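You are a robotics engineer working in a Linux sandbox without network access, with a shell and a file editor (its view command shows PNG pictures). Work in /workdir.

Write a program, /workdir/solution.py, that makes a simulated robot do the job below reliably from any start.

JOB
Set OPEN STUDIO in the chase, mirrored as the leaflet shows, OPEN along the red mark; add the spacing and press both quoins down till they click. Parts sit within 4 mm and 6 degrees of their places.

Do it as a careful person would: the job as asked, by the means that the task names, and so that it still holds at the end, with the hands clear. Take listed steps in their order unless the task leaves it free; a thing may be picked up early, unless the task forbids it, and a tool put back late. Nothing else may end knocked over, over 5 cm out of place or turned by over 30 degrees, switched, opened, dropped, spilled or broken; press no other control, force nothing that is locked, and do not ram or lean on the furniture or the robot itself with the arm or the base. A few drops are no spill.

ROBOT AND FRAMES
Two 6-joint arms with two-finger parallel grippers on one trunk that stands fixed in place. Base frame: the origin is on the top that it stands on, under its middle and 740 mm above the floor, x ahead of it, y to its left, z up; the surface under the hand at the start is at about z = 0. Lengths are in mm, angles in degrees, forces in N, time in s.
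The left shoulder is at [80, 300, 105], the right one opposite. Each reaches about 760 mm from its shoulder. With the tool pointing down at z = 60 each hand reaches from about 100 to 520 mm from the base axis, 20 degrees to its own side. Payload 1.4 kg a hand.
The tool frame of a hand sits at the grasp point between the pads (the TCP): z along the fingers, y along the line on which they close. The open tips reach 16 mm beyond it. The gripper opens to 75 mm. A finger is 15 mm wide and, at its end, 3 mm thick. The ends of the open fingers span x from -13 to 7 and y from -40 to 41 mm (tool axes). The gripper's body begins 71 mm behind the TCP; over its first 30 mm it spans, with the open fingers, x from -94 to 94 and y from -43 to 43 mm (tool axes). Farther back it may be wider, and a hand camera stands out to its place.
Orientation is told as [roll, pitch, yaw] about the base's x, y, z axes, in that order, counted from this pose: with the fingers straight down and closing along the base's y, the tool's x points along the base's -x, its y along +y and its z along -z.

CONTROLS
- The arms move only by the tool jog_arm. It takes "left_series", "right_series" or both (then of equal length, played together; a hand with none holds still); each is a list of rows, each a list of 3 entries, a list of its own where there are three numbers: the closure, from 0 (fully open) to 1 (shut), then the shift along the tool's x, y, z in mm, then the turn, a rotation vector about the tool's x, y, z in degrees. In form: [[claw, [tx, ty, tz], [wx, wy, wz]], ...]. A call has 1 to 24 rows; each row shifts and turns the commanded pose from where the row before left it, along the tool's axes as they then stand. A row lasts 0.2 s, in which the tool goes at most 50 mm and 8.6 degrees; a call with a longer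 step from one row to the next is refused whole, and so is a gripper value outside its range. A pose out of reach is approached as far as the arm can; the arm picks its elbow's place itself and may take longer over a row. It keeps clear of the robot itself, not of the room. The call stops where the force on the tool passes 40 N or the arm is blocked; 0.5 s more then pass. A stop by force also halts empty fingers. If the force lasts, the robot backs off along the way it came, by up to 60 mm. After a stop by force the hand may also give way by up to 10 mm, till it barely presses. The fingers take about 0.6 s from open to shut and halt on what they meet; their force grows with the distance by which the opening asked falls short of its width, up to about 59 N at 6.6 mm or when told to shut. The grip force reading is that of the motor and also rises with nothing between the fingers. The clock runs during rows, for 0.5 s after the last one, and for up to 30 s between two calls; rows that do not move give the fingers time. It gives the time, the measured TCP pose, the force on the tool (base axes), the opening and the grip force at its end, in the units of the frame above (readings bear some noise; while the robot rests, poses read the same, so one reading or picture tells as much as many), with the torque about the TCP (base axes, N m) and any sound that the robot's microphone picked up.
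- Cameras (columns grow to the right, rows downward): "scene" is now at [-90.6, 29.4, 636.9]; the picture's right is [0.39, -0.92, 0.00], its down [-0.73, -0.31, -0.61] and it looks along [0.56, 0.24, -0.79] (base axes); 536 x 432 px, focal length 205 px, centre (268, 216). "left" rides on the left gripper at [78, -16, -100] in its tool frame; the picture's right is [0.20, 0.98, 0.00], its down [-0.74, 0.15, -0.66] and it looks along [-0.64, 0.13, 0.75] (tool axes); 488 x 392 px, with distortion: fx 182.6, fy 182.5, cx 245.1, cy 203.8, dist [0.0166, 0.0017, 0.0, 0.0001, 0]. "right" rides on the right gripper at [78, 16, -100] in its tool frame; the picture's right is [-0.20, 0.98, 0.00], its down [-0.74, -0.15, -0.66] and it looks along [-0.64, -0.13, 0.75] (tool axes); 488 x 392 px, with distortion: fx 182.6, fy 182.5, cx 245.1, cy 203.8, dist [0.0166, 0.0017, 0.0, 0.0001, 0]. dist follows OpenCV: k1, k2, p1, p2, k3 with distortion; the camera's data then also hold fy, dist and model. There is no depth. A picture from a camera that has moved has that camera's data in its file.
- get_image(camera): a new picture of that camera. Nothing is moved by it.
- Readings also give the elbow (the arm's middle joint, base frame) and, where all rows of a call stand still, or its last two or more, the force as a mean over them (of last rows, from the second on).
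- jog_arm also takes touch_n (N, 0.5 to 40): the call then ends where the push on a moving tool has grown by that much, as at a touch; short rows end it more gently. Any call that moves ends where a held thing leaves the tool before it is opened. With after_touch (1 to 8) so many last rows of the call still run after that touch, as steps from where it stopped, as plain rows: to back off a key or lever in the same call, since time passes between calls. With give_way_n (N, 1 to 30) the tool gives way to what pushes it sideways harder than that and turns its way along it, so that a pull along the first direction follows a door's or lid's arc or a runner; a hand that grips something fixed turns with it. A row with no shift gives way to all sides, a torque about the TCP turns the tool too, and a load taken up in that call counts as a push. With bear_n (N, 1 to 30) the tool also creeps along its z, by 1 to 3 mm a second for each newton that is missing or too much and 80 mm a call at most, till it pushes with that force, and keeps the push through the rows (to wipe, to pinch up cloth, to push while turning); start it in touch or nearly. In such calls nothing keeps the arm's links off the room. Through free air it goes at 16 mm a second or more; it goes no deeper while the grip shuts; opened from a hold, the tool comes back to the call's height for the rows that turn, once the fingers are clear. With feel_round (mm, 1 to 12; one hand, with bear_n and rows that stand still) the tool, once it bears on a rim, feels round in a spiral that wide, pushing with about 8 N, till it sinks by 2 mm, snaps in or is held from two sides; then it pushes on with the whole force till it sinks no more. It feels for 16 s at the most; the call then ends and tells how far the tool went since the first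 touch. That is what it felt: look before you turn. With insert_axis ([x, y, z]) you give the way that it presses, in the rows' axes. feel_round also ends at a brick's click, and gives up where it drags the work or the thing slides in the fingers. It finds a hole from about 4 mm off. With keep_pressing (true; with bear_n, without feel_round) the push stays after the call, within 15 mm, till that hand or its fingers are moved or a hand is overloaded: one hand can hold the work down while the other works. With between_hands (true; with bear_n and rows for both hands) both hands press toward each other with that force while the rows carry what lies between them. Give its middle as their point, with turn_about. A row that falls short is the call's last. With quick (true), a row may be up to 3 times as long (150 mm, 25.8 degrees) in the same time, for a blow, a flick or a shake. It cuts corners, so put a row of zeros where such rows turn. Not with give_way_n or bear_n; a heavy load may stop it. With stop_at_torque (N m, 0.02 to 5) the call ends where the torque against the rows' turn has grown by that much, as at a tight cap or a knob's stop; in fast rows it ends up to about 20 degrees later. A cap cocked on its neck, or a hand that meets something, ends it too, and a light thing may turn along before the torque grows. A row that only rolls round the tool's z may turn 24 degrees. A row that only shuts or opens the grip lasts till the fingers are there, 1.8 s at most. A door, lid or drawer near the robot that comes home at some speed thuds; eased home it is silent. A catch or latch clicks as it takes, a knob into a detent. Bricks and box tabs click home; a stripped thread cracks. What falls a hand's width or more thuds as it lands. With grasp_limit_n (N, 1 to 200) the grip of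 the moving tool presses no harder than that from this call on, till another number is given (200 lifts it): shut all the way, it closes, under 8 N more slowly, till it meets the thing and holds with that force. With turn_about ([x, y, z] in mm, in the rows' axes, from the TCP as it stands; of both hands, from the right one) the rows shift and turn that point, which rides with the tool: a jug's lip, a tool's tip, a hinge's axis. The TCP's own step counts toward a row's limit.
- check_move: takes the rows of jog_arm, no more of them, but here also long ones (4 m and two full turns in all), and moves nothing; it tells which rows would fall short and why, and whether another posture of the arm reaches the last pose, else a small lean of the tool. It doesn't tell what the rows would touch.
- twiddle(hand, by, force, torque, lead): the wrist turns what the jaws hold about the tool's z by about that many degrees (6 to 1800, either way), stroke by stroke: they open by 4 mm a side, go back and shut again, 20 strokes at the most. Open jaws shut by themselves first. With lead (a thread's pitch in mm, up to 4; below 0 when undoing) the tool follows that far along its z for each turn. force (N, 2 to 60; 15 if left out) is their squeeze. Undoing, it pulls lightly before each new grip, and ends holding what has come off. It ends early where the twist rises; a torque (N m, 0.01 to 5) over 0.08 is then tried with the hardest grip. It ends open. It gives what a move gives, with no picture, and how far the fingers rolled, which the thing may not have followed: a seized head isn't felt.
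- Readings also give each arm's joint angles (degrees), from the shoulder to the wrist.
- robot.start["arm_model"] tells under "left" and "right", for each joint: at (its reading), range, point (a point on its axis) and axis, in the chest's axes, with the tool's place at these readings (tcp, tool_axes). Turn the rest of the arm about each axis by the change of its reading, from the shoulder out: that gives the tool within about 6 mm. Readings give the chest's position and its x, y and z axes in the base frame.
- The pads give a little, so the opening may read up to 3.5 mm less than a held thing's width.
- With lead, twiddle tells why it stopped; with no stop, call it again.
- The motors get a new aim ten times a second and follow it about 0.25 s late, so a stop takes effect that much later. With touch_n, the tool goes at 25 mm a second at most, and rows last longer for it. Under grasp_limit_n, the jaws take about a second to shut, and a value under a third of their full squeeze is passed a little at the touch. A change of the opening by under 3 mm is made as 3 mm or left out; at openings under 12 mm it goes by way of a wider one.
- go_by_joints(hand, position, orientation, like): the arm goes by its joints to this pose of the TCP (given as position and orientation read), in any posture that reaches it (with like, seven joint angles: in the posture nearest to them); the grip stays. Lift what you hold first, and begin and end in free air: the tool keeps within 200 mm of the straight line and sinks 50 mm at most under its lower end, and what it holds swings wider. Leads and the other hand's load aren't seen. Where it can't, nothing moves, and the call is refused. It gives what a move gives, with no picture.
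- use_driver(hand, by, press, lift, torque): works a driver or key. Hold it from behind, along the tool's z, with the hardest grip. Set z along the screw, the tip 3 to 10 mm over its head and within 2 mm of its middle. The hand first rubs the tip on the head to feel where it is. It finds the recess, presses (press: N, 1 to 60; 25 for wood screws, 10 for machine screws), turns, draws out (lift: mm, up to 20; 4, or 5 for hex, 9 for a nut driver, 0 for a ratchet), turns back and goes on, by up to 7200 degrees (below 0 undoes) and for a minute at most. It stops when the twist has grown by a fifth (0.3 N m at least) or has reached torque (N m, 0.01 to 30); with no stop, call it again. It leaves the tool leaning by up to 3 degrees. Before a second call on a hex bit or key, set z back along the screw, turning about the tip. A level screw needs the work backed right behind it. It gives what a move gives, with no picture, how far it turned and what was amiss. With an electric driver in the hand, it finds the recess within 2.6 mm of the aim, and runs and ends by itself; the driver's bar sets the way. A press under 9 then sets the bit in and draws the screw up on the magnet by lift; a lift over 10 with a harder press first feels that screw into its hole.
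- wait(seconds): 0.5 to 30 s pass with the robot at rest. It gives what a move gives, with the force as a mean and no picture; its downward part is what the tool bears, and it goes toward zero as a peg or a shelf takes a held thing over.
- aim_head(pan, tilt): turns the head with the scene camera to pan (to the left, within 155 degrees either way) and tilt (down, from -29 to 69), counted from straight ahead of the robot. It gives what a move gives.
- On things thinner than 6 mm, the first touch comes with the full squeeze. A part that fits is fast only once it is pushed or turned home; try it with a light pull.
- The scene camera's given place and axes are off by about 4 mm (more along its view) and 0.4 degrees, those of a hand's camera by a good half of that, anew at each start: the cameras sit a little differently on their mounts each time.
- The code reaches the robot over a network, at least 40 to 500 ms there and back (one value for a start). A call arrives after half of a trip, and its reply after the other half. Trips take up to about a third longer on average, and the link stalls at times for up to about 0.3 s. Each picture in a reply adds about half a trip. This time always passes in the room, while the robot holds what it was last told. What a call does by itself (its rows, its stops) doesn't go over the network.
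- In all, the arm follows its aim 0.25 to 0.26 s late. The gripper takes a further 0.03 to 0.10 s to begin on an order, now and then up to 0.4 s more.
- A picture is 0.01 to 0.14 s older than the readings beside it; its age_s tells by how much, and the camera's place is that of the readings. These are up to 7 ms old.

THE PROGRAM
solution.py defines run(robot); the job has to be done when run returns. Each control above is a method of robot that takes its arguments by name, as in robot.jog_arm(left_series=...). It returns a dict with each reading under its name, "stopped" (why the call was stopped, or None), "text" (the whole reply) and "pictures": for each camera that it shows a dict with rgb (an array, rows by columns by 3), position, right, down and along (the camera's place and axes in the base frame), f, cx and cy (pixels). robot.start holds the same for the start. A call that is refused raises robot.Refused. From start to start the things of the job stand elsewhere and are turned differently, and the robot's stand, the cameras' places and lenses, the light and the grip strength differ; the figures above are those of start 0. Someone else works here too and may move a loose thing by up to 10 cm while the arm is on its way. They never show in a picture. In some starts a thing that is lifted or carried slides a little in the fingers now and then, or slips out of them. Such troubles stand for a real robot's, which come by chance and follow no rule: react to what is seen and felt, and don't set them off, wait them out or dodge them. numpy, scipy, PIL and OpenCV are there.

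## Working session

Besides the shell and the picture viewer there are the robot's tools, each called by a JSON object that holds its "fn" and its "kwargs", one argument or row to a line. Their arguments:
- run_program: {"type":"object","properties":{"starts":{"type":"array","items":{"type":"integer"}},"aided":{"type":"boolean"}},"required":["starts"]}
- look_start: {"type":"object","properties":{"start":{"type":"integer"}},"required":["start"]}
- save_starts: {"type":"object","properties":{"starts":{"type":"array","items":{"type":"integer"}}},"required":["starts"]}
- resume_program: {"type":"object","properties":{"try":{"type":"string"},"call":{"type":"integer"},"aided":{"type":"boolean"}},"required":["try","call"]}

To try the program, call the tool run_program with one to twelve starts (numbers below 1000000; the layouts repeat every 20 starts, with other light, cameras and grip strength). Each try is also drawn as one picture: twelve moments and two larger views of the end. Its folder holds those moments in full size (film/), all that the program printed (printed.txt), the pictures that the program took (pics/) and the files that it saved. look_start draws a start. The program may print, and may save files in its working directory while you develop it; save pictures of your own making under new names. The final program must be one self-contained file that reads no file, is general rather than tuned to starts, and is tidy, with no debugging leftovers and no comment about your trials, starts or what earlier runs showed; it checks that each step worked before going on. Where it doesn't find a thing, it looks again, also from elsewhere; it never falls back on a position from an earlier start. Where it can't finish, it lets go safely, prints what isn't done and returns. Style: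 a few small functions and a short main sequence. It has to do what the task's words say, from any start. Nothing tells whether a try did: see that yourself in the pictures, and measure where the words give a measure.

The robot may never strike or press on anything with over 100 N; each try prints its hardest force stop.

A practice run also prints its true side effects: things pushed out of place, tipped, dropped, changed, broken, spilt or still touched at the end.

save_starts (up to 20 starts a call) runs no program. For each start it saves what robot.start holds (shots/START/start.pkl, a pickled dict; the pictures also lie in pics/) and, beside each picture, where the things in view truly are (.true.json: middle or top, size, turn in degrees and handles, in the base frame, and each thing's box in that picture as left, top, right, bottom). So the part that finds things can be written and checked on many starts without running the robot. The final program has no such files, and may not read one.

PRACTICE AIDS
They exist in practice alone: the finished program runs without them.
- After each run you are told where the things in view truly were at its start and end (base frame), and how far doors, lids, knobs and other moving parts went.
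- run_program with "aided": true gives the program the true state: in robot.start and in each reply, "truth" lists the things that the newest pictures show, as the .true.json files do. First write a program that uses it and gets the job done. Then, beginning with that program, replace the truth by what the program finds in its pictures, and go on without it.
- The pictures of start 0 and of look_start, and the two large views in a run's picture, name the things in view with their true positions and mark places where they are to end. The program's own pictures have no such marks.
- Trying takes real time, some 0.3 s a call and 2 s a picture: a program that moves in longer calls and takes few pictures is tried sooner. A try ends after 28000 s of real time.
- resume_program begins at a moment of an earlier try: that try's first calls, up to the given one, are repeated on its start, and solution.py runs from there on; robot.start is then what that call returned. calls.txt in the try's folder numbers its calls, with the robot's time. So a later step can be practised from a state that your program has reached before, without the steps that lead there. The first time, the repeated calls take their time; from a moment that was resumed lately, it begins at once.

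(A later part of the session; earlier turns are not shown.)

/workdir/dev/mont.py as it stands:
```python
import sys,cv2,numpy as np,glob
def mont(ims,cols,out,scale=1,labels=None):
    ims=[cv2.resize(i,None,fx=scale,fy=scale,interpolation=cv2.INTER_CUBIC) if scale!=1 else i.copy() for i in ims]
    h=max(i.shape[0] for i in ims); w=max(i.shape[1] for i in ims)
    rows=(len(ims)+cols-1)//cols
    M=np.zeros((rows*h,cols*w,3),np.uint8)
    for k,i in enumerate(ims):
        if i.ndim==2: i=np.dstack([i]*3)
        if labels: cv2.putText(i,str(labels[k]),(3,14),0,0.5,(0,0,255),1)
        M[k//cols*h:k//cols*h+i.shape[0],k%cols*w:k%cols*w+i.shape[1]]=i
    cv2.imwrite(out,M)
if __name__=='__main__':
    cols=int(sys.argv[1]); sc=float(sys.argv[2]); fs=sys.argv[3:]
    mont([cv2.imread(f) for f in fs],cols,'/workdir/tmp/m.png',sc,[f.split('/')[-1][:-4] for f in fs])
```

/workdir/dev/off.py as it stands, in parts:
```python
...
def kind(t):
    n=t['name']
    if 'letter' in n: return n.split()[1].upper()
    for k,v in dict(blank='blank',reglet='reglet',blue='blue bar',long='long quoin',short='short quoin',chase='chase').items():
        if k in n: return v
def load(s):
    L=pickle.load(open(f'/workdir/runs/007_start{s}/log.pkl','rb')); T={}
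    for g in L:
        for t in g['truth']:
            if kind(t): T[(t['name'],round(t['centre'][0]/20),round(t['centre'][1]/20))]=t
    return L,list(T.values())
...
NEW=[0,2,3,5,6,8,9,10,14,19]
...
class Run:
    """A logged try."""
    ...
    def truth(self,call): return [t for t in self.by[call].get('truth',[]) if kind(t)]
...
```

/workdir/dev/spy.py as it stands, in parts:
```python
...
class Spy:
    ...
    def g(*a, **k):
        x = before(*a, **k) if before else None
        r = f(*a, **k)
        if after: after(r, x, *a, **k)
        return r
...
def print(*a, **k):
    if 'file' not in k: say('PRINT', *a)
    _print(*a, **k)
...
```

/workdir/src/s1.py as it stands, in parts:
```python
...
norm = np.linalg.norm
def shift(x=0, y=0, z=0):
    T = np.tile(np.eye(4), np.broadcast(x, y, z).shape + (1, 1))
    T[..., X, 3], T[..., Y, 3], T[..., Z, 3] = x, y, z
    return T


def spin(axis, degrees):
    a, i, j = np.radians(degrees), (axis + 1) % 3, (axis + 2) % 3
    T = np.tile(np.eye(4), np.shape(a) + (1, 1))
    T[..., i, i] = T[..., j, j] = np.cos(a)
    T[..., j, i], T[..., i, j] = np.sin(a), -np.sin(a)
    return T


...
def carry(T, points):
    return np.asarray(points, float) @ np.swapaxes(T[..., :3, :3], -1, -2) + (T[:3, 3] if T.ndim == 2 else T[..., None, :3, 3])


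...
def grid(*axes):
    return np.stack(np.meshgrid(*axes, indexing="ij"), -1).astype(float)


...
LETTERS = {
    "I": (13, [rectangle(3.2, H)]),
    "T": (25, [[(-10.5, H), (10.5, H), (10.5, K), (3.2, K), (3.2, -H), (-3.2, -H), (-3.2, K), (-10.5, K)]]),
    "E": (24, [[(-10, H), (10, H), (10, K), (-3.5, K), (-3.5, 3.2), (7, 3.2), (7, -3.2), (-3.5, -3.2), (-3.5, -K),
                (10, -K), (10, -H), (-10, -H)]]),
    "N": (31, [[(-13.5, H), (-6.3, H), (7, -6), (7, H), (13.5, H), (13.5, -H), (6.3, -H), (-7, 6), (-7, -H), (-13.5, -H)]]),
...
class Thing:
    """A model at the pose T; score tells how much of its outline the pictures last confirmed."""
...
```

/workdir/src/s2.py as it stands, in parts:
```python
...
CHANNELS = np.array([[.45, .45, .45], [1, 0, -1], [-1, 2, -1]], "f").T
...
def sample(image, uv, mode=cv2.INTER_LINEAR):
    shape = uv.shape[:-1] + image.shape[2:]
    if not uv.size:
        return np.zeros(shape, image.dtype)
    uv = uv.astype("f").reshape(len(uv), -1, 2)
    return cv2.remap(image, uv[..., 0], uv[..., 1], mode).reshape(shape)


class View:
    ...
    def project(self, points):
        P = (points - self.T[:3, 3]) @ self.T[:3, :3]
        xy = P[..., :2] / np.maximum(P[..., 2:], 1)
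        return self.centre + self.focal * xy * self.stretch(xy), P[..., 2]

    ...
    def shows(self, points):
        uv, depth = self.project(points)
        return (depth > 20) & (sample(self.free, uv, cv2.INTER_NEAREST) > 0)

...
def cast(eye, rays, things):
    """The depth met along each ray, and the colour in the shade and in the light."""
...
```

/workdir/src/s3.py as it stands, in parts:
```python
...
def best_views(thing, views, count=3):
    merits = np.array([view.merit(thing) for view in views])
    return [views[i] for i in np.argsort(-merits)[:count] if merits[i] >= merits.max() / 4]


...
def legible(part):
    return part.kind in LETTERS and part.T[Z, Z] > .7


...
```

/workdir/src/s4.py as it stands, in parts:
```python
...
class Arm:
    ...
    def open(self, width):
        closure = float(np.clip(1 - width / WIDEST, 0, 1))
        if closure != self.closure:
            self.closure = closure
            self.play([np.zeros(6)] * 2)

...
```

```bash
cd /workdir; cat dev/spy.py dev/ed.py dev/off.py; cat tmp/d2.py | head -60
```

```text
# ---- dev harness
import pickle as _pk, time as _time, traceback as _tb
np.set_printoptions(precision=1, suppress=True, linewidth=220)
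_log = open('log.txt', 'w'); _S = dict(t=0, n=0, truth={}, pics=[], t0=_time.time(), calls=[])
def say(*a): print('[%d c%d r%d]' % (_S['t'], _S['n'], _time.time() - _S['t0']), *a, file=_log, flush=True)
class Spy:
    def __init__(self, robot): self.robot, self.start, self.Refused, self.last = robot, robot.start, robot.Refused, robot.start
    def jog_arm(self, **k):
        _S['n'] += 1; r = self.last = self.robot.jog_arm(**k); _S['t'] = r.get('t', 0)
        _S['calls'].append((_S['n'], k, {a: b for a, b in r.items() if a.startswith('left') or a in ('t', 'stopped', 'text')}))
        extra = [a for a in r if not a.startswith(('left_', 'right_', 'chest', 'head', 'left joints allow')) and a not in ('t', 'stopped', 'text', 'pictures', 'truth')]
        if r['stopped'] or extra: say('   !', r['stopped'], {a: r[a] for a in extra})
        return r
    def get_image(self, **k):
        _S['n'] += 1; g = self.robot.get_image(**k); g.update({a: v for a, v in self.last.items() if a not in g}); g['call'] = _S['n']
        for p in g['pictures'].values(): p['rgb'] = np.asarray(p['rgb'])
        _S['pics'].append(g); _S['truth'] = g.get('truth', []); return g
    def check_move(self, **k):
        _S['n'] += 1; r = self.robot.check_move(**k)
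        if 'left hand would fall short' in r: _S['short'] = _S.get('short', 0) + 1
        return r
    def __getattr__(self, name):
        def call(**k):
            _S['n'] += 1; return getattr(self.robot, name)(**k)
        return call
def _yaw(T): return np.degrees(np.arctan2(T[1, 0], T[0, 0]))
def _tilt(T): return np.degrees(np.arccos(np.clip(T[2, 2], -1, 1)))
def _d(p): return 'None' if p is None else '%s %s y%.0f t%.0f s%.2f' % (p.kind, p.place, _yaw(p.T), _tilt(p.T), getattr(p, 'score', -1))
def _wrap(name, before=None, after=None):
    f = globals()[name]
    def g(*a, **k):
        x = before(*a, **k) if before else None
        r = f(*a, **k)
        if after: after(r, x, *a, **k)
        return r
    globals()[name] = g
def _pack(arm, bench):
    th = lambda p: (p.kind, p.T)
    return dict(cal=arm.calibration.values, mount=arm.mount, given=arm.given_mount, closure=arm.closure, board=th(bench.board), chase=th(bench.chase), leaflet=th(bench.leaflet),
                loose=[th(p) for p in bench.loose], forme={n: th(p) for n, p in bench.forme.items()}, heap=bench.heap.astype(np.float16), posts=bench.posts)
_states = {}
def _snap(arm, bench, *a, **k):
    _states[_S['n']] = _pack(arm, bench); _S['arm'], _S['bench'] = arm, bench
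def _look(self, _f=Arm.look):
    v = _f(self); v.call = _S['n']; _S['pics'][-1].update(T=v.T, tool=self.T, opening=self.opening); return v
Arm.look = _look
def _move(self, T, pace=15, within=np.inf, _f=Arm.move):
    n = _S['n']; r = _f(self, T, pace, within); m = untwist(between(self.T, T))
    _S.setdefault('moves', []).append((_S['n'], _S['n'] - n, within, m, T))
    if _S['n'] - n > 4: say('   move calls', _S['n'] - n, m)
    return r
Arm.move = _move
_wrap('find_feet', None, lambda r, x, arm, bench: say('feet', arm.calibration.values, _d(bench.chase)))
_wrap('find_parts', None, lambda r, x, *a: say('candidates', '; '.join('%s %.2f' % (p.kind, p.score) for p in r)))
_wrap('study', lambda arm, bench, part, *a: (_snap(arm, bench), _d(part))[1], lambda r, x, *a: say('  study', x, '->', _d(r)))
_wrap('take_stock', lambda arm, bench, views: (_snap(arm, bench), say('stock views', [v.call for v in views])), lambda r, x, arm, bench, views: say('stock missing', dict(bench.missing())))
_wrap('set_part', lambda arm, bench, n: (_snap(arm, bench), say('SET', n, FORME[n][0], 'refusals', _S.get('short', 0))), lambda r, x, arm, bench, n: n in bench.forme and say('  offset', bench.offset(n)[[0, 1, 5]], 's%.2f' % bench.forme[n].score))
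_wrap('grip', lambda arm, bench, plan: (_snap(arm, bench), plan.part.T, say('  pick', _d(plan.part), 'cost %.1f spare %.0f lean %.0f' % (plan.cost, plan.spare, 180 - _tilt(plan.part.T @ plan.approach)), 'pad', carry(plan.grasp, PAD[:3, 3])))[1],
      lambda r, x, arm, bench, plan: say('  held %.1f/%.0f' % (arm.opening, plan.width), 'seen', untwist(between(x, plan.part.T))[[0, 1, 2]], 's%.2f' % plan.part.score))
_wrap('still_there', None, lambda r, x, part, *a: r or say('    NOT THERE', _d(part), 'seen', _d(_S['seen']), 'exp %.0f' % _S['seen'].expected))
_wrap('bring', None, lambda r, x, arm, bench, plan, grasp: say('  stop', r[0], 'after %.1f' % plan.after[r[0]], 'slid', untwist(between(grasp, r[1]))[::2], 's%.2f' % _S['held']))
_wrap('sight_chase', lambda bench, *a: bench.chase.T, lambda r, x, bench, *a: norm(untwist(between(x, bench.chase.T))) > 2 and say('    chase', untwist(between(x, bench.chase.T)), bench.chase.place, 'y%.1f t%.1f' % (_yaw(bench.chase.T), _tilt(bench.chase.T))))
_wrap('push', lambda arm, bench, n, axis, *a: say('  push', n, axis, bench.offset(n)[[0, 1, 5]]))
_wrap('close_up', lambda arm, bench, n: (_snap(arm, bench), _S['n'])[1], lambda r, x, arm, bench, n: _S['n'] > x and say('  closed', *[bench.offset(m)[[0, 1, 5]] for m in range(n + 1) if m in bench.forme and FORME[m][2] == FORME[n][2]]))
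_wrap('park', lambda arm, bench: _snap(arm, bench), lambda r, x, arm, bench: say('FINAL', *[bench.offset(m)[[0, 1, 5]] for m in sorted(bench.forme)]))
_wrap('sight_held', None, lambda r, x, *a: _S.update(held=r.score))
_wrap('fit_along', None, lambda r, x, *a: _S.update(seen=r))
_wrap('press', lambda arm, bench, n: (_snap(arm, bench), say('PRESS', n)))
_print = print
def print(*a, **k):
    if 'file' not in k: say('PRINT', *a)
    _print(*a, **k)
_run = run
def run(robot):
    try:
        _run(Spy(robot))
    except Exception:
        say(_tb.format_exc()); _print(_tb.format_exc()[-600:])
    finally:
        say('END'); _pk.dump(dict(start=robot.start, pics=_S['pics'], states=_states, calls=_S['calls'], moves=_S.get('moves')), open('log.pkl', 'wb'))
def sub(f,a,b):
    f='/workdir/src/'+f+'.py' if '/' not in f else f
    s=open(f).read(); assert s.count(a)==1,(f,a,s.count(a)); open(f,'w').write(s.replace(a,b))
def redo(f,name,new):
    """Replaces a top-level def or class."""
    import re
    f='/workdir/src/'+f+'.py'; s=open(f).read()
    m=re.search(r'^(def|class) %s\b.*?(?=^\S|\Z)'%name,s,re.S|re.M); assert m,name
    tail=m.group(0)[len(m.group(0).rstrip('\n')):]
    open(f,'w').write(s[:m.start()]+(new.strip('\n')+tail if new else '')+s[m.end():])
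import os; os.environ['OMP_NUM_THREADS']=os.environ['OPENBLAS_NUM_THREADS']='1'
import sys,glob,pickle,time
for f in sorted(glob.glob('/workdir/src/s*.py')): exec(compile(open(f).read(),f,'exec'))
sys.path.insert(0,'/workdir/dev')
from mont import mont
from multiprocessing import Pool
np.set_printoptions(precision=1,suppress=True,linewidth=190)
STARTS=[0,2,3,4,5,6,7,8,9,11]
def kind(t):
    n=t['name']
    if 'letter' in n: return n.split()[1].upper()
    for k,v in dict(blank='blank',reglet='reglet',blue='blue bar',long='long quoin',short='short quoin',chase='chase').items():
        if k in n: return v
def load(s):
    L=pickle.load(open(f'/workdir/runs/007_start{s}/log.pkl','rb')); T={}
    for g in L:
        for t in g['truth']:
            if kind(t): T[(t['name'],round(t['centre'][0]/20),round(t['centre'][1]/20))]=t
    return L,list(T.values())
def draw(v,things,scene=None,z=2,col=(0,255,0)):
    im=cv2.resize(v.rgb[:,:,::-1].clip(0,255).astype(np.uint8),None,fx=z,fy=z,interpolation=cv2.INTER_CUBIC)
    for t in things:
        o=Outline(v,t,things if scene is None else scene)
        for p in v.project(carry(t.T,o.edges[:,:3]))[0]: cv2.circle(im,tuple((((p+.5)*z-.5)*16).round().astype(int).tolist()),6,col,-1,cv2.LINE_AA,4)
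    return im
def yaw(T): return np.degrees(np.arctan2(T[1,0],T[0,0]))
def tilt(T): return np.degrees(np.arccos(np.clip(T[2,2],-1,1)))
NEW=[0,2,3,5,6,8,9,10,14,19]
class Replay:
    """Gives the logged pictures in turn; moves arrive exactly."""
    def __init__(self,s,run='013'):
        self.L=pickle.load(open(f'/workdir/runs/{run}_start{s}/log.pkl','rb')); self.start=self.L[0]; self.i=0; self.T=read_pose(self.start); T={}
        for g in self.L:
            for t in g.get('truth',[]):
                if kind(t): T[(t['name'],round(t['centre'][0]/20),round(t['centre'][1]/20))]=t
        self.truth=list(T.values())
    def jog_arm(self,left_series,**k):
        from scipy.spatial.transform import Rotation as Rot
        for c,t,w in left_series: self.T=self.T@twist(np.r_[t,w])
        return dict(left_position=self.T[:3,3],left_orientation=Rot.from_matrix((self.T@DOWN)[:3,:3]).as_euler('xyz',degrees=True),left_gripper_width=75*(1-c),stopped=None)
    def check_move(self,**k): return {}
    def get_image(self,camera):
        self.i+=1; g=self.L[self.i]; self.T=read_pose(g); return g
class Run:
    """A logged try."""
    def __init__(self,name):
        d=glob.glob('/workdir/runs/%s*/log.pkl'%name)[0]; self.__dict__.update(pickle.load(open(d,'rb'))); self.by={g['call']:g for g in self.pics}
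    def state(self,call):
        s=self.states[max(c for c in self.states if c<=call)]
        class R: start=self.start
        arm,bench=Arm(R),Bench(R); arm.calibration=Calibration(s['cal']); arm.mount=s['mount']
        bench.board,bench.chase,bench.leaflet=(Thing(*s[k]) for k in ('board','chase','leaflet'))
        bench.loose=[Thing(*p) for p in s['loose']]; bench.forme={n:Thing(*p) for n,p in s['forme'].items()}; bench.heap=s['heap'].astype(float)
        return arm,bench
    def view(self,call,arm=None):
        arm=arm or self.state(10**6)[0]; g=self.by[call]; p=g['pictures']['left']; q=backward(View(p).T@np.linalg.inv(arm.given_mount))
        tool=arm.calibration.pose(q); v=View(p,tool@arm.mount,q); v.hide_hand(tool,g['opening']); v.call=call; v.tool=tool; return v
    def truth(self,call): return [t for t in self.by[call].get('truth',[]) if kind(t)]
def crop(v,place,things=(),scene=None,r=70,z=3):
    im=draw(v,list(things),scene,z); u,w=(v.project(np.asarray(place,float))[0]*z).round().astype(int); r*=z
    return np.pad(im,((2*r,2*r),(2*r,2*r),(0,0)))[max(0,w+r):,max(0,u+r):][:2*r,:2*r]
def sheet(ims,n=3,f='tmp/m.png'):
    ims=list(ims); ims+=[0*ims[0]]*(-len(ims)%n); cv2.imwrite(f,np.vstack([np.hstack(ims[i:i+n]) for i in range(0,len(ims),n)]))
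exec(open('/workdir/dev/off.py').read())
def job(s):
    arm,b0,ov,views,T=pickle.load(open(f'tmp/cal{s}.pkl','rb')); t0=time.time()
    bench=Bench(Replay(s)); bench.chase=chase=Thing("chase",b0.chase.T); bench.board=board=Thing("board",b0.board.T)
    bench.leaflet=leaf=find_leaflet(ov,board); bench.heap=find_heaps(ov)
    fit(leaf,[ov]+views,[board,TABLE],(20,20,3,3,.1,4),scales=(12,12,8,8,6,4,3,2,2))
    for v in views: v.hide(leaf)
    P=find_parts(views,bench)
    G=shift(361,177,4.5)@spin(Z,-135)@np.linalg.inv(board.T); o=''; used=[]; good=[]
    for t in T:
        if kind(t)=='chase': continue
        p=min(P,key=lambda p:norm(carry(G,p.place)-t['centre'])); e=carry(G,p.place)-t['centre']
        if norm(e)>20: o+=' MISS:%s%s t%d'%(kind(t),t['centre'],t['tilt']); continue
        used.append(p); tl=min(tilt(p.T),180-tilt(p.T)) if p.shape.mask is None else tilt(p.T); tt=min(t['tilt'],180-t['tilt']) if p.shape.mask is None else t['tilt']
        if kind(t)!=p.kind or norm(e)>5 or abs(tl-tt)>8: o+=' %s as %s:%d e%s t%d/%d;'%(kind(t),p.kind,p.score*100,e.round().astype(int),tilt(p.T),t['tilt'])
        else: good.append(p.score)
    o+=''.join(' FALSE:%s:%d%s'%(p.kind,p.score*100,p.place.round().astype(int)) for p in P if p not in used)
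    print(s,'%.0fs'%(time.time()-t0),'good',len(good),'min %.2f'%min(good),o,flush=True)
    pickle.dump(P,open(f'tmp/parts{s}.pkl','wb'))
if __name__=='__main__':
    with Pool(2) as p: p.map(job,[int(a) for a in sys.argv[1:]] or NEW,1)
```

```bash
cd /workdir; tail -25 runs/019_start2/log.txt | cut -c1-230; ls tmp/*.pkl | head -40; du -sh runs; df -h /workdir | tail -1
```

```text
[868 c552 r878]   study blank [468.  491.2  11.6] y135 t22 s0.62 -> None
[887 c562 r892]   study blank [ 96.8 115.4  15.6] y150 t23 s0.58 -> None
[904 c570 r904]   study blank [368.5 389.6  13. ] y144 t24 s0.57 -> None
[918 c582 r914]   study blank [59.7 78.6 15.3] y148 t23 s0.50 -> None
[918 c582 r914] stock missing {'blank': 1}
[918 c582 r914] SET 5 blank refusals 39
[918 c582 r914] PRINT Setback: the blank is missing
[967 c617 r945] stock views [587, 590, 593, 596, 599, 602, 605, 608, 611, 614, 617]
[967 c617 r946]     NOT THERE S [443.  306.6  21.1] y45 t0 s0.88 seen S [442.5 307.1  21.1] y45 t0 s0.02 exp 455
[972 c620 r949]     NOT THERE S [443.  306.6  21.1] y45 t0 s0.88 seen S [443.  306.6  21.1] y45 t0 s0.01 exp 127
[976 c623 r952]     NOT THERE S [443.  306.6  21.1] y45 t0 s0.88 seen S [443.  306.6  21.1] y45 t0 s0.01 exp 170
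[979 c626 r955]     NOT THERE S [443.  306.6  21.1] y45 t0 s0.88 seen S [443.1 306.6  21.1] y45 t0 s0.02 exp 143
[986 c631 r980] candidates S 0.71; blank 0.50; blank 0.50; blank 0.60; blank 0.56
[1019 c639 r1000]   study S [566.6 457.4  15.6] y56 t171 s0.71 -> S [567.1 457.6  17.3] y24 t87 s0.69
[1033 c647 r1009]   study blank [496.6 243.3  18. ] y45 t0 s0.50 -> None
[1045 c655 r1018]   study blank [655.  357.3   9. ] y44 t0 s0.50 -> None
[1052 c662 r1024]   study blank [713.6 334.8   9. ] y105 t0 s0.60 -> None
[1052 c662 r1024]   study blank [  63.3 -278.3    9. ] y90 t0 s0.56 -> blank [  63.4 -278.3    9. ] y90 t0 s0.56
[1052 c662 r1024] stock missing {}
[1052 c662 r1024] SET 5 blank refusals 39
[1052 c662 r1028] PRINT Setback: the blank can't be taken
[1070 c686 r1042] PRINT Setback: no clear way
[1082 c710 r1050] PRINT Setback: no clear way
[1092 c712 r1052] PRINT Not done: the blank is not in its place; the O is not in its place; the P is not in its place; the E is not in its place; the N is not in its place; the blank is not in its place; the reglet is not in its p
[1092 c712 r1052] END
tmp/c1.pkl
tmp/cal0.pkl
tmp/cal10.pkl
tmp/cal11.pkl
tmp/cal14.pkl
tmp/cal19.pkl
tmp/cal2.pkl
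tmp/cal3.pkl
tmp/cal4.pkl
tmp/cal5.pkl
tmp/cal6.pkl
tmp/cal7.pkl
tmp/cal8.pkl
tmp/cal9.pkl
tmp/cams.pkl
tmp/cams2.pkl
tmp/fing.pkl
tmp/fing2.pkl
tmp/parts0.pkl
tmp/parts10.pkl
tmp/parts11.pkl
tmp/parts14.pkl
tmp/parts19.pkl
tmp/parts2.pkl
tmp/parts3.pkl
tmp/parts4.pkl
tmp/parts5.pkl
tmp/parts6.pkl
tmp/parts7.pkl
tmp/parts8.pkl
tmp/parts9.pkl
tmp/probe.pkl
1.7G	runs
/dev/vda        252G  4.3G   77G   6% /
```

```bash
cd /workdir; grep -v "move calls" runs/019_start0/log.txt | cut -c1-200 | tail -70
```

```text
[612 c351 r616]   pick N [623.9 393.3  15.5] y22 t90 s0.81 cost 16.5 spare 12 lean 30 pad [ 0.   0.  -1.2]
[649 c369 r639]   held 40.9/42 seen [ 0.  -3.6  2. ] s0.65
[702 c389 r697] PRINT Setback: no room for the hand
[760 c426 r735] stock views [396, 399, 402, 405, 408, 411, 414, 417, 420, 423, 426]
[760 c426 r736]     chase [-2.3  0.6 -0.  -0.  -0.   0.2] [294.5 208.4   9.6] y-133.4 t0.3
[767 c429 r742]     chase [ 2.5 -0.7 -0.   0.   0.  -0.2] [292.3 207.1   9.5] y-133.7 t0.3
[767 c429 r743] candidates N 0.80
[780 c436 r755]   study N [630.  399.1   8.2] y40 t169 s0.80 -> N [625.8 395.8  15.5] y66 t90 s0.63
[780 c436 r755] stock missing {}
[780 c436 r755] SET 4 N refusals 0
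[780 c437 r762]   pick N [625.8 395.8  15.5] y66 t90 s0.63 cost 16.4 spare 12 lean 30 pad [ 0.   0.  -1.2]
[814 c452 r779]   held 40.9/42 seen [ 0.  -3.8 -1.2] s0.70
[825 c459 r793]   stop 63 after 13.7 slid [ 2.4  4.9 -2.7] s0.60
[845 c472 r817]   pick N [256.  414.   15.5] y120 t90 s0.00 cost 9.1 spare 12 lean 40 pad [0. 0. 5.]
[867 c484 r827]   held 40.9/42 seen [-0.  -3.7  6.7] s0.79
[887 c497 r849]     chase [ 5.9  1.1 -0.1  0.  -0.  -0.6] [289.  202.    9.5] y-134.3 t0.3
[887 c498 r850]   stop 1 after 0.0 slid [-1.7 -0.  -0. ] s0.13
[904 c508 r868]     NOT THERE N [338.8 200.3  25.7] y46 t0 s0.00 seen N [336.  197.   25.6] y44 t0 s0.40 exp 114
[911 c513 r873]     chase [-4.6 -1.7  0.1 -0.   0.   0.6] [292.2 207.8   9.4] y-133.5 t0.3
[911 c513 r873]     NOT THERE N [340.7 205.3  25.7] y47 t0 s0.00 seen N [340.9 205.1  25.7] y45 t0 s0.39 exp 160
[916 c516 r877]   offset [-0.4 -7.8 -1.1] s0.51
[916 c516 r877] SET 5 blank refusals 0
[916 c517 r878]   pick blank [336.2 476.7   9. ] y37 t0 s0.91 cost 0.7 spare 12 lean 0 pad [0. 0. 0.]
[937 c528 r890]   held 40.9/42 seen [-0.6 -0.9 -0. ] s0.72
[945 c536 r900]     chase [ 0.3  2.5  0.  -0.  -0.  -0.2] [293.7 206.4   9.5] y-133.6 t0.3
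[945 c537 r900]   stop 1 after 0.0 slid [-0.9  0.   0.1] s0.57
[969 c553 r925]   offset [ 0.4 -6.6 -0.7] s0.65
[969 c553 r925]   push 0 1 [-1.2 -6.9 -0.1]
[995 c567 r940]   push 1 1 [-0.5 -7.7 -0.6]
[1015 c577 r953]   push 2 1 [-0.6 -7.7 -0.3]
[1033 c589 r966]   push 3 1 [-3.9 -7.9 -0.3]
[1047 c598 r977]   push 4 1 [-0.4 -7.8 -1.1]
[1061 c607 r986]   push 5 1 [ 0.4 -6.6 -0.7]
[1079 c620 r999]     NOT THERE N [346.3 199.3  25.8] y45 t0 s0.51 seen N [346.8 199.1  25.8] y43 t0 s0.35 exp 160
[1089 c625 r1005]     NOT THERE N [348.1 199.2  25.8] y45 t0 s0.51 seen N [347.8 198.5  25.8] y46 t0 s0.34 exp 175
[1094 c628 r1009]     NOT THERE N [348.2 200.   25.8] y46 t0 s0.51 seen N [347.4 199.2  25.8] y47 t0 s0.43 exp 175
[1094 c628 r1009] PRINT Setback: the N is not where it was put
[1151 c664 r1044] stock views [634, 637, 640, 643, 646, 649, 652, 655, 658, 661, 664]
[1159 c667 r1050]     NOT THERE blank [365.5 217.   23.3] y46 t0 s0.57 seen blank [365.  216.   23.3] y46 t0 s0.39 exp 57
[1170 c672 r1061] candidates 
[1170 c672 r1061] stock missing {'N': 1}
[1170 c672 r1061] SET 4 N refusals 0
[1170 c672 r1061] PRINT Setback: the N is missing
[1243 c714 r1104] stock views [677, 680, 683, 686, 689, 693, 696, 699, 702, 705, 708, 711, 714]
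[1249 c717 r1110]     NOT THERE blank [365.2 217.2  23.3] y46 t0 s0.74 seen blank [365.1 215.8  23.3] y47 t0 s0.41 exp 50
[1261 c722 r1120] candidates 
[1261 c722 r1120] stock missing {'N': 1}
[1261 c722 r1120]   push 3 0 [-4.1  0.5 -0.6]
[1293 c740 r1141]   closed [-1.2  0.4 -0.2] [-0.3  0.3 -0.3] [-0.4  0.2 -0.3] [-3.2  0.6 -0.6]
[1293 c740 r1141] SET 4 N refusals 0
[1293 c740 r1141] PRINT Setback: the N is missing
[1356 c780 r1177] stock views [745, 748, 751, 754, 757, 762, 765, 768, 771, 774, 777, 780]
[1364 c784 r1184]     chase [ 1.9 -0.7  0.  -0.  -0.  -0.6] [291.8 206.    9.5] y-134.1 t0.3
[1364 c784 r1184]     NOT THERE blank [363.7 215.4  23.3] y46 t0 s0.66 seen blank [363.9 215.   23.3] y45 t0 s0.30 exp 80
[1374 c789 r1191] candidates N 0.54
[1394 c799 r1204]   study N [352.1 201.5  18.7] y35 t96 s0.54 -> None
[1394 c799 r1204] stock missing {'N': 1}
[1394 c799 r1204]   push 3 0 [-5.   0.6 -0.3]
[1420 c814 r1222]   closed [-2.   1.1  0.3] [-1.2  0.8  0.3] [-1.4  0.6  0.4] [-3.4  0.6 -0.2]
[1420 c814 r1222] SET 4 N refusals 0
[1420 c814 r1222] PRINT Setback: the N is missing
[1478 c851 r1257] stock views [819, 822, 825, 828, 833, 836, 839, 842, 845, 848, 851]
[1486 c854 r1263]     NOT THERE blank [365.2 217.4  23.3] y46 t0 s0.73 seen blank [365.  215.8  23.3] y46 t0 s0.37 exp 60
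[1497 c859 r1271] candidates 
[1497 c859 r1271] stock missing {'N': 1}
[1497 c859 r1271] SET 4 N refusals 0
[1497 c859 r1271] PRINT Setback: the N is missing
[1515 c867 r1281] FINAL [-1.5  0.1 -0.1] [-0.1  0.4  0. ] [-0.   0.5 -0.5] [-3.5  0.4 -0.4] [-0.2  0.4  0.1]
[1515 c867 r1281] PRINT Not done: the N is not in its place; the reglet is not in its place; the S is not in its place; the T is not in its place; the U is not in its place; the D is not in its place;
[1515 c867 r1281] END
```

```bash
cd /workdir; cat > tmp/a1.py <<'E'
exec(open('/workdir/dev/off.py').read())
R=Run('019_start0')
for c in (432,436,445,448,458,459,478,481,497,508):
    if c in R.by: print(c,[(kind(t),np.round(t['centre']),t.get('tilt'),t.get('turn')) for t in R.truth(c) if kind(t) in 'N'])
print([g['call'] for g in R.pics if 420<g['call']<520])
R2=Run('019_start2'); print([g['call'] for g in R2.pics if g['call']>650], [(c[0],len(c[1]['left_series'])) for c in R2.calls if c[0]>655])
E
python tmp/a1.py; grep -n "N \|SET" runs/019_start0/log.txt | head -30 | cut -c1-200
```

```text
432 [('N', array([310., 169.,  25.]), 0, None)]
436 [('N', array([310., 169.,  25.]), 0, None)]
458 [('N', array([310., 169.,  25.]), 0, None)]
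478 [('N', array([310., 169.,  25.]), 0, None)]
497 [('N', array([310., 169.,  25.]), 0, None)]
508 [('N', array([310., 169.,  25.]), 0, None)]
[423, 426, 429, 432, 436, 441, 458, 478, 490, 497, 508, 513, 516]
[651, 655, 659, 662, 667, 691] [(658, 11), (661, 2), (663, 12), (664, 12), (666, 22), (687, 10), (688, 4), (690, 3), (711, 10), (712, 4)]
5:[170 c84 r237]   study E [627.9 392.5  11.6] y43 t180 s0.85 -> N [627.1 392.2  15.5] y45 t90 s0.72
11:[224 c110 r281] SET 0 blank refusals 0
21:[341 c182 r372] SET 1 O refusals 0
26:[390 c215 r418] SET 2 P refusals 0
33:[488 c271 r491] SET 2 P refusals 0
38:[538 c302 r542] SET 3 E refusals 0
46:[612 c350 r610] SET 4 N refusals 0
47:[612 c351 r616]   pick N [623.9 393.3  15.5] y22 t90 s0.81 cost 16.5 spare 12 lean 30 pad [ 0.   0.  -1.2]
54:[767 c429 r743] candidates N 0.80
55:[780 c436 r755]   study N [630.  399.1   8.2] y40 t169 s0.80 -> N [625.8 395.8  15.5] y66 t90 s0.63
57:[780 c436 r755] SET 4 N refusals 0
58:[780 c437 r762]   pick N [625.8 395.8  15.5] y66 t90 s0.63 cost 16.4 spare 12 lean 30 pad [ 0.   0.  -1.2]
62:[845 c472 r817]   pick N [256.  414.   15.5] y120 t90 s0.00 cost 9.1 spare 12 lean 40 pad [0. 0. 5.]
66:[904 c508 r868]     NOT THERE N [338.8 200.3  25.7] y46 t0 s0.00 seen N [336.  197.   25.6] y44 t0 s0.40 exp 114
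68:[911 c513 r873]     NOT THERE N [340.7 205.3  25.7] y47 t0 s0.00 seen N [340.9 205.1  25.7] y45 t0 s0.39 exp 160
70:[916 c516 r877] SET 5 blank refusals 0
85:[1079 c620 r999]     NOT THERE N [346.3 199.3  25.8] y45 t0 s0.51 seen N [346.8 199.1  25.8] y43 t0 s0.35 exp 160
86:[1089 c625 r1005]     NOT THERE N [348.1 199.2  25.8] y45 t0 s0.51 seen N [347.8 198.5  25.8] y46 t0 s0.34 exp 175
87:[1094 c628 r1009]     NOT THERE N [348.2 200.   25.8] y46 t0 s0.51 seen N [347.4 199.2  25.8] y47 t0 s0.43 exp 175
88:[1094 c628 r1009] PRINT Setback: the N is not where it was put
93:[1170 c672 r1061] SET 4 N refusals 0
94:[1170 c672 r1061] PRINT Setback: the N is missing
102:[1293 c740 r1141] SET 4 N refusals 0
103:[1293 c740 r1141] PRINT Setback: the N is missing
107:[1374 c789 r1191] candidates N 0.54
108:[1394 c799 r1204]   study N [352.1 201.5  18.7] y35 t96 s0.54 -> None
112:[1420 c814 r1222] SET 4 N refusals 0
113:[1420 c814 r1222] PRINT Setback: the N is missing
118:[1497 c859 r1271] SET 4 N refusals 0
119:[1497 c859 r1271] PRINT Setback: the N is missing
```

```bash
cd /workdir; head -11 runs/019_start0/log.txt | cut -c1-330; echo; grep -v "move calls" runs/019_start2/log.txt | head -60 | cut -c1-250
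```

```text
[90 c57 r71] stock views [5, 8, 11, 14, 17, 21, 24, 27, 30, 33, 39, 42, 45, 48, 51, 54, 57]
[90 c57 r179] candidates O 0.89; O 0.87; S 0.87; U 0.87; T 0.87; D 0.85; E 0.82; I 0.82; reglet 0.93; blank 0.89; E 0.85; blue bar 0.85; blank 0.81; long quoin 0.72
[133 c63 r207]   study reglet [205.9  15.5  18.1] y45 t0 s0.93 -> reglet [206.2  15.4  18.2] y45 t0 s0.94
[152 c73 r222]   study blank [325.5 397.5   9. ] y88 t0 s0.89 -> blank [325.7 397.8   9. ] y87 t0 s0.82
[170 c84 r237]   study E [627.9 392.5  11.6] y43 t180 s0.85 -> N [627.1 392.2  15.5] y45 t90 s0.72
[186 c90 r250]   study blue bar [176.   45.7  18. ] y45 t0 s0.85 -> blue bar [177.   44.5  22.2] y45 t2 s0.82
[207 c99 r265]   study blank [335.6 474.1   5.5] y-134 t93 s0.81 -> blank [334.3 476.1   9. ] y39 t0 s0.80
[224 c110 r279]   study long quoin [145.4  75.7  19.5] y45 t0 s0.72 -> long quoin [147.6  75.3  22.7] y45 t4 s0.84
[224 c110 r279] stock missing {'P': 1, 'short quoin': 1}
[224 c110 r281] feet [-0.   0.7  0.5  5.   0.2  0.2 20.1 -1.2 -8.3 -0.1 -1.1 -0.  -0.2  0.1 -5.7 -0.  -0.1 -0. ] chase [293.1 207.6   9.5] y-134 t0 s0.72
[224 c110 r281] SET 0 blank refusals 0

[76 c58 r63] stock views [5, 8, 11, 14, 17, 20, 23, 26, 29, 32, 40, 43, 46, 49, 52, 55, 58]
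[76 c58 r147] candidates O 0.88; O 0.88; S 0.86; N 0.85; T 0.85; I 0.82; U 0.81; P 0.76; E 0.75; reglet 0.92; blue bar 0.87; blank 0.81; short quoin 0.79; long quoin 0.79; blank 0.70; blank 0.58; reglet 0.54; D 0.51
[121 c66 r177]   study reglet [ 154.5 -122.     0.3] y148 t93 s0.92 -> reglet [ 155.3 -114.7    6.5] y148 t90 s0.81
[134 c72 r188]   study blue bar [180.2  42.3  18. ] y45 t0 s0.87 -> blue bar [183.4  45.1  18.3] y45 t0 s0.88
[152 c83 r202]   study blank [452.  433.4  17.9] y34 t0 s0.81 -> blank [452.2 433.6  18.1] y34 t0 s0.79
[165 c91 r212]   study short quoin [139.6 166.8  12.2] y64 t91 s0.79 -> short quoin [137.6 163.4  14.9] y64 t90 s0.80
[179 c97 r223]   study long quoin [177.7  96.8  17. ] y55 t90 s0.79 -> long quoin [180.   96.7  17.2] y55 t90 s0.81
[179 c97 r225]   study blank [705.3 321.    9. ] y12 t0 s0.70 -> blank [704.2 321.2  10. ] y-65 t90 s0.62
[195 c104 r237]   study blank [330.9 439.6   9. ] y102 t0 s0.58 -> D [331.3 438.8   6.4] y85 t93 s0.55
[209 c111 r287]   study D [648.1 569.6  14. ] y-15 t90 s0.51 -> None
[209 c111 r287] stock missing {}
[209 c111 r290] feet [-0.2  0.8 -0.  -2.9  0.1 -2.7 -9.4  0.4 -0.6 -0.2 -0.9 -0.  -0.3  0.6 -3.8 -0.2 -0.5 -0. ] chase [334.3 202.4   9.7] y-135 t0 s0.75
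[209 c111 r290] SET 0 blank refusals 0
[209 c112 r297]   pick blank [452.2 433.6  18.1] y34 t0 s0.79 cost 0.8 spare 12 lean 20 pad [0. 0. 5.]
[241 c126 r314]   held 18.6/20 seen [1.5 0.8 0. ] s0.76
[247 c130 r323]   pick blank [453.  435.1  18.1] y34 t0 s0.76 cost 1.2 spare 12 lean 10 pad [0. 0. 5.]
[265 c138 r333]   held 41.0/42 seen [ 3.2 -0.2 -0. ] s0.85
[273 c149 r343]   stop 1 after 0.0 slid [ 1.9  0.  -0. ] s0.63
[295 c165 r364]   offset [ 0.2 -6.8 -0.4] s0.95
[295 c165 r364] SET 1 O refusals 0
[295 c167 r365]   pick O [482.4 347.8  20.4] y50 t0 s0.88 cost 1.2 spare 12 lean 10 pad [ 0.   0.  -1.2]
[314 c179 r377]   held 41.0/42 seen [1.8 0.8 0. ] s0.88
[322 c188 r387]   stop 1 after 0.0 slid [0.4 0.2 0.6] s0.71
[336 c197 r402]   offset [ 0.8 -8.  -0.4] s0.88
[336 c197 r402] SET 2 P refusals 0
[336 c198 r408]   pick P [601.4 367.3  20.5] y41 t0 s0.76 cost 7.2 spare 12 lean 30 pad [0. 0. 5.]
[354 c206 r418]   held 41.2/42 seen [2.7 1.4 0. ] s0.77
[364 c215 r430]   stop 18 after 5.1 slid [ 1.2  0.  -0.4] s0.56
[381 c228 r448]   pick P [228.  414.   11.5] y-40 t0 s0.00 cost 0.6 spare 12 lean 0 pad [ 0.   0.  -1.2]
[403 c240 r461]   held 41.1/42 seen [-2.4  0.2 -0. ] s0.73
[409 c246 r470]   stop 0 after 0.0 slid [ 1.9  0.  -0.3] s0.68
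[423 c255 r484]   offset [ 0.1 -7.5  1. ] s0.74
[423 c255 r484] SET 3 E refusals 0
[423 c256 r485]   pick E [391.4 387.3  20.6] y-47 t0 s0.75 cost 2.3 spare 12 lean 0 pad [-8.   0.  -1.2]
[444 c269 r498]   held 41.0/42 seen [-0.5  0.2 -0. ] s0.74
[451 c276 r508]   stop 0 after 0.0 slid [ 0.8  0.  -0.3] s0.72
[464 c285 r522]   offset [-0.6 -7.5 -0.1] s0.85
[464 c285 r522] SET 4 N refusals 0
[464 c286 r523]   pick N [208.4 -68.7  20.5] y-135 t0 s0.85 cost 1.1 spare 12 lean 10 pad [ 0.   0.  -1.2]
[486 c298 r537]   held 41.1/42 seen [0.7 0.3 0. ] s0.84
[501 c313 r558]   stop 1 after 0.0 slid [3.4 0.1 0.4] s0.58
[521 c327 r578]   offset [ 0.7 -8.2 -0. ] s0.77
[521 c327 r578] SET 5 blank refusals 0
[521 c327 r582] PRINT Setback: the blank can't be taken
[574 c364 r620] stock views [334, 337, 340, 343, 346, 349, 352, 355, 358, 361, 364]
[581 c367 r643] candidates blank 0.56; blank 0.53; blank 0.60
[581 c367 r643]   study blank [  62.6 -278.5    9. ] y89 t0 s0.56 -> blank [  62.7 -278.5    9. ] y89 t0 s0.56
[613 c375 r662]   study blank [429.1 451.5   9.6] y-43 t118 s0.53 -> blank [429.6 452.7   1.5] y-44 t150 s0.53
[624 c384 r670]   study blank [714.1 333.5   9. ] y106 t0 s0.60 -> None
[624 c384 r670] stock missing {}
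[624 c384 r670] SET 5 blank refusals 0
[624 c384 r674] PRINT Setback: the blank can't be taken
[686 c425 r716] stock views [389, 392, 395, 398, 401, 404, 407, 410, 413, 416, 419, 422, 425]
[692 c428 r736] candidates blank 0.56; blank 0.53; blank 0.51
[692 c466 r755]   study blank [25.9 53.3 17.2] y65 t21 s0.56 -> blank [25.1 53.3 17.2] y63 t20 s0.56
[732 c473 r764]   study blank [ 95.  112.5  16.1] y121 t17 s0.53 -> None
[750 c487 r777]   study blank [653.5 356.1  13.9] y45 t17 s0.51 -> None
[750 c487 r777] stock missing {}
[750 c487 r777] SET 5 blank refusals 38
[750 c488 r785] PRINT Setback: the blank can't be taken
```

```bash
cd /workdir; sed -n 21,46p runs/019_start0/log.txt | cut -c1-200; cat > tmp/a1.py <<'E'
exec(open('/workdir/dev/off.py').read())
R=Run('019_start0')
seen={}
for g in R.pics:
    if g['call']<350:
        for t in R.truth(g['call']):
            k=(t['name'],)+tuple(np.round(np.array(t['centre'])/15))
            if k not in seen: seen[k]=1; print(g['call'],kind(t),np.round(t['centre']),t.get('tilt'), end=' | ')
E
python tmp/a1.py
```

```text
[341 c182 r372] SET 1 O refusals 0
[341 c184 r374]   pick O [390.4  95.1  20.6] y67 t0 s0.89 cost 0.6 spare 12 lean 0 pad [ 0.   0.  -1.2]
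[358 c193 r383]   held 41.2/42 seen [ 0.1 -0.2 -0. ] s0.87
[371 c203 r400]   stop 0 after 0.0 slid [ 0.7 -0.   0.9] s0.78
[390 c215 r418]   offset [-2.5 -8.4 -0.5] s0.85
[390 c215 r418] SET 2 P refusals 0
[390 c215 r418] PRINT Setback: the P is missing
[451 c254 r458] stock views [222, 225, 228, 231, 236, 239, 242, 245, 248, 251, 254]
[459 c257 r468] candidates short quoin 0.86; P 0.60
[474 c264 r480]   study short quoin [105.5  78.4  16.9] y45 t90 s0.86 -> short quoin [104.7  77.9  17.1] y45 t90 s0.85
[488 c271 r491]   study P [273.3  -5.2  20.6] y85 t0 s0.60 -> P [273.6  -4.9  20.5] y84 t0 s0.57
[488 c271 r491] stock missing {}
[488 c271 r491] SET 2 P refusals 0
[488 c272 r493]   pick P [273.6  -4.9  20.5] y84 t0 s0.57 cost 0.9 spare 12 lean 0 pad [ 0.   0.  -1.2]
[508 c281 r505]   held 41.2/42 seen [-0.9  0.8 -0. ] s0.60
[519 c290 r519]   stop 0 after 0.0 slid [ 2.7  0.  -0.3] s0.27
[538 c302 r542]   offset [-0.9 -7.9  1. ] s0.47
[538 c302 r542] SET 3 E refusals 0
[538 c303 r543]   pick E [387.2 359.   20.4] y-135 t0 s0.82 cost 0.6 spare 12 lean 0 pad [ 0.   0.  -1.2]
[557 c314 r555]   held 41.2/42 seen [-0.   0.5 -0. ] s0.79
[563 c320 r564]   stop 0 after 0.0 slid [ 1.2  0.  -0.2] s0.62
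[577 c329 r582]    move calls 5 [ 0.7 -0.1 -0.3  0.2 -0.   0.1]
[586 c335 r593]   offset [-4.1 -7.9 -1. ] s0.81
[586 c335 r593]   push 3 0 [-4.1 -7.9 -1. ]
[612 c350 r610]   closed [-0.4 -7.2  0.2] [-2.3 -8.2 -0.7] [-0.9 -7.9  1. ] [-3.5 -8.1 -0.1]
[612 c350 r610] SET 4 N refusals 0
2 chase [297. 209.  17.] 0 | 2 blank [329. 400.   9.] 0 | 2 O [394.  97.  21.] 0 | 2 P [628. 394.  14.] 90 | 2 E [390. 359.  21.] 0 | 2 N [228. -40.  21.] 0 | 2 blank [339. 476.   9.] 0 | 2 S [470. 343.  21.] 0 | 2 T [335.  69.  21.] 0 | 2 U [526. 307.  21.] 0 | 2 D [524. 443.  21.] 0 | 2 I [650. 266.  19.] 24 | 2 O [412. 414.  21.] 0 | 2 reglet [209.  17.  18.] 0 | 2 blue bar [180.  47.  18.] 0 | 2 long quoin [149.  77.  20.] 0 | 33 N [276.  -5.  21.] 0 | 167 blank [274. 131.  81.] 1 | 182 blank [273. 129.  22.] 0 | 202 O [293. 153.  89.] 1 | 215 O [290. 149.  25.] 0 | 289 N [316. 174.  90.] 0 | 302 N [310. 169.  25.] 0 | 319 E [332. 191.  87.] 1 | 335 E [329. 190.  25.] 0 | 
```

```bash
cd /workdir; cat > tmp/a2.py <<'E'
exec(open('/workdir/dev/off.py').read())
def tint(thing,views,scene):
    up=np.abs(thing.T[Z,:3]).argmax(); ax=[np.linspace(-.75,.75,7)]*3; ax[up]=[np.sign(thing.T[Z,up])]
    P=carry(thing.T,grid(*ax).reshape(-1,3)*thing.shape.half); out=[]
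    for v in views:
        eye=v.T[:3,3]; ok=v.shows(P)&(cast(eye,P-eye,scene+[thing])[0]>.97)
        out+=list(np.log(sample(v.rgb,v.project(P[ok])[0][None])[0]+8)@CHANNELS) if ok.any() else []
    return np.array(out)
np.set_printoptions(precision=2)
for s in NEW:
    arm,b0,ov,views,T=pickle.load(open(f'tmp/cal{s}.pkl','rb')); P=pickle.load(open(f'tmp/parts{s}.pkl','rb'))
    board=Thing('board',b0.board.T); chase=Thing('chase',b0.chase.T); P=[Thing(p.kind,p.T) for p in P]
    G=shift(361,177,4.5)@spin(Z,-135)@np.linalg.inv(board.T)
    W=np.median(tint(board,views,[chase]+P),0); o='%d W%s '%(s,W)
    for p in P:
        t=min(T,key=lambda t:norm(carry(G,p.place)-t['centre'])); true=norm(carry(G,p.place)-t['centre'])<15
        if p.kind=='blank' or not true or kind(t)=='blank':
            c=tint(p,best_views(p,views),[chase,board]+[q for q in P if q is not p])
            o+=' %s%s%s'%('' if true else 'FALSE ',p.kind,np.median(c,0)-W if len(c) else None)
    print(o)
E
python tmp/a2.py
```

```text
0 W[6.87 0.01 0.03]  blank[-0.19  0.33 -0.05] blank[-0.15  0.38 -0.05] FALSE long quoin[-0.05  0.91  0.51]
2 W[6.51 0.11 0.06]  blank[ 0.19  0.32 -0.04] FALSE blank[0.44 0.25 0.03] FALSE I[-0.15  0.85  0.4 ] blank[-0.07  0.35 -0.03] FALSE reglet[0.05 0.97 0.49] FALSE blank[-0.09  0.31  0.  ] FALSE blank[ 0.19  0.15 -0.  ]
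3 W[ 6.57  0.03 -0.01]  FALSE short quoin[0.44 0.54 0.4 ] blank[-0.24  0.34 -0.03] blank[ 0.05  0.38 -0.04] FALSE I[-0.03  0.96  0.48] FALSE I[0.07 0.92 0.52] FALSE long quoin[0.01 1.   0.57]
5 W[7.1  0.04 0.03]  blank[-0.31  0.41 -0.04] blank[-0.12  0.46  0.  ] FALSE short quoin[-0.11  0.55  0.25] FALSE I[-0.25  0.85  0.51] FALSE long quoin[-0.1  0.9  0.6]
6 W[ 6.93 -0.04  0.01]  blank[-0.22  0.38 -0.04] blank[-0.34  0.42 -0.03] FALSE short quoin[0.43 0.13 0.04] FALSE I[-0.4   0.44  0.12] FALSE E[-0.08  0.8   0.49] FALSE long quoin[-0.02  0.87  0.58]
8 W[7.   0.04 0.04]  blank[-0.33  0.37 -0.04] blank[-0.19  0.42 -0.03] FALSE short quoin[0.39 0.16 0.12] FALSE reglet[ 0.52 -0.03 -0.03] FALSE short quoin[-0.08  0.88  0.53]
9 W[6.86 0.03 0.05]  blank[-0.07  0.38 -0.03] FALSE short quoin[0.49 0.23 0.18] blank[-0.15  0.36 -0.04] FALSE reglet[ 0.36 -0.03 -0.01] FALSE reglet[0.1  0.86 0.52]
10 W[6.86 0.11 0.05]  blank[-0.23  0.38 -0.03] blank[-0.03  0.38 -0.01] FALSE reglet[-0.01  0.82  0.41]
14 W[ 6.95 -0.01  0.01]  blank[-0.49  0.43 -0.02] FALSE short quoin[0.49 0.11 0.06] blank[-0.41  0.44 -0.03] FALSE I[-0.26  0.93  0.52] FALSE I[-0.01  0.89  0.57]
19 W[ 7.05 -0.    0.01]  blank[-0.22  0.36 -0.03] blank[-0.22  0.36 -0.02] FALSE short quoin[0.31 0.24 0.16] FALSE reglet[0.21 0.11 0.05] FALSE I[-0.23  0.9   0.52] FALSE long quoin[-0.02  0.83  0.55]
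```

```bash
cd /workdir; cat > tmp/a2.py <<'E'
exec(open('/workdir/dev/off.py').read())
def tint(thing,views,scene):
    up=np.abs(thing.T[Z,:3]).argmax(); ax=[np.linspace(-.8,.8,9)]*3; ax[up]=[np.sign(thing.T[Z,up])]
    P=carry(thing.T,grid(*ax).reshape(-1,3)*thing.shape.half); out=[]
    for v in views:
        eye=v.T[:3,3]; d,col=cast(eye,P-eye,scene+[thing]); ok=v.shows(P)&(d>.97)&(d<1.1)&(col[:,0,0]>80)
        out+=list((np.log(sample(v.rgb,v.project(P[ok])[0][None])[0]+8)-np.log(col[ok,0]+8))@CHANNELS) if ok.any() else []
    return np.array(out)
np.set_printoptions(precision=2)
S={}
for s in NEW:
    arm,b0,ov,views,T=pickle.load(open(f'tmp/cal{s}.pkl','rb')); P=pickle.load(open(f'tmp/parts{s}.pkl','rb'))
    board=Thing('board',b0.board.T); chase=Thing('chase',b0.chase.T); sc=[p.score for p in P]; P=[Thing(p.kind,p.T) for p in P]
    G=shift(361,177,4.5)@spin(Z,-135)@np.linalg.inv(board.T)
    W=np.median(tint(board,views,[chase]+P),0)
    for p,score in zip(P,sc):
        t=min(T,key=lambda t:norm(carry(G,p.place)-t['centre'])); true=norm(carry(G,p.place)-t['centre'])<15
        c=tint(p,best_views(p,views),[chase,board]+[q for q in P if q is not p])
        k=('' if true else 'FALSE ')+('letter%d'%legible(p) if p.kind in LETTERS else p.kind[-5:])
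        if len(c): S.setdefault(k,[]).append(np.r_[np.median(c,0)-W,score])
for k in sorted(S):
    a=np.array(S[k]); print(k,len(a),'min',a.min(0),'med',np.median(a,0),'max',a.max(0))
    if 'FALSE' in k: print('      ',*a)
E
python tmp/a2.py
```

```text
FALSE blank 3 min [ 0.3  -0.3   0.03  0.51] med [ 0.5  -0.19  0.04  0.51] max [ 0.77 -0.14  0.07  0.7 ]
       [ 0.77 -0.19  0.07  0.7 ] [ 0.3  -0.14  0.04  0.51] [ 0.5  -0.3   0.03  0.51]
FALSE eglet 6 min [-0.39 -0.25 -0.13  0.51] med [-0.27  0.28  0.15  0.6 ] max [0.36 0.71 0.45 0.75]
       [-0.24  0.71  0.39  0.54] [ 0.08 -0.25 -0.13  0.65] [ 0.36 -0.03 -0.01  0.65] [-0.38  0.69  0.45  0.55] [-0.39  0.58  0.3   0.51] [-0.3  -0.12 -0.05  0.75]
FALSE letter0 8 min [-0.41  0.19  0.16  0.5 ] med [-0.18  0.31  0.28  0.59] max [-0.08  0.4   0.33  0.69]
       [-0.15  0.29  0.16  0.59] [-0.16  0.4   0.25  0.59] [-0.08  0.33  0.28  0.59] [-0.29  0.3   0.3   0.62] [-0.19  0.19  0.26  0.54] [-0.36  0.33  0.28  0.69] [-0.12  0.3   0.33  0.5 ] [-0.41  0.34  0.29  0.65]
FALSE quoin 13 min [-0.36 -0.61 -0.41  0.51] med [-0.17 -0.08 -0.06  0.62] max [0.23 0.31 0.16 0.87]
       [-0.3   0.24  0.07  0.6 ] [ 0.2  -0.17 -0.06  0.87] [-0.29  0.31  0.08  0.55] [-0.17 -0.08 -0.17  0.62] [-0.3   0.24  0.16  0.52] [ 0.16 -0.53 -0.41  0.74] [-0.3   0.22  0.13  0.51] [ 0.23 -0.61 -0.32  0.71] [-0.36  0.22  0.08  0.56] [ 0.21 -0.43 -0.29  0.79] [ 0.22 -0.55 -0.4   0.77] [-0.02 -0.41 -0.29  0.82] [-0.33  0.16  0.07  0.52]
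blank 20 min [-0.23 -0.13 -0.01  0.59] med [ 0.03 -0.06  0.    0.83] max [0.51 0.01 0.04 0.94]
e bar 10 min [-0.16 -0.04 -0.09  0.8 ] med [ 0.1   0.12 -0.01  0.86] max [0.23 0.21 0.06 0.89]
eglet 10 min [-0.13 -0.25 -0.12  0.7 ] med [ 0.04 -0.07 -0.05  0.88] max [ 0.47 -0.01  0.01  0.94]
letter0 4 min [ 0.16 -0.38 -0.12  0.69] med [ 0.28 -0.22 -0.04  0.7 ] max [ 0.72 -0.08 -0.01  0.85]
letter1 96 min [-0.49 -0.36 -0.22  0.59] med [-0.07 -0.1  -0.08  0.85] max [0.48 0.06 0.01 0.91]
quoin 10 min [-0.04 -0.63 -0.43  0.66] med [ 0.19 -0.47 -0.33  0.78] max [0.34 0.1  0.02 0.82]
```

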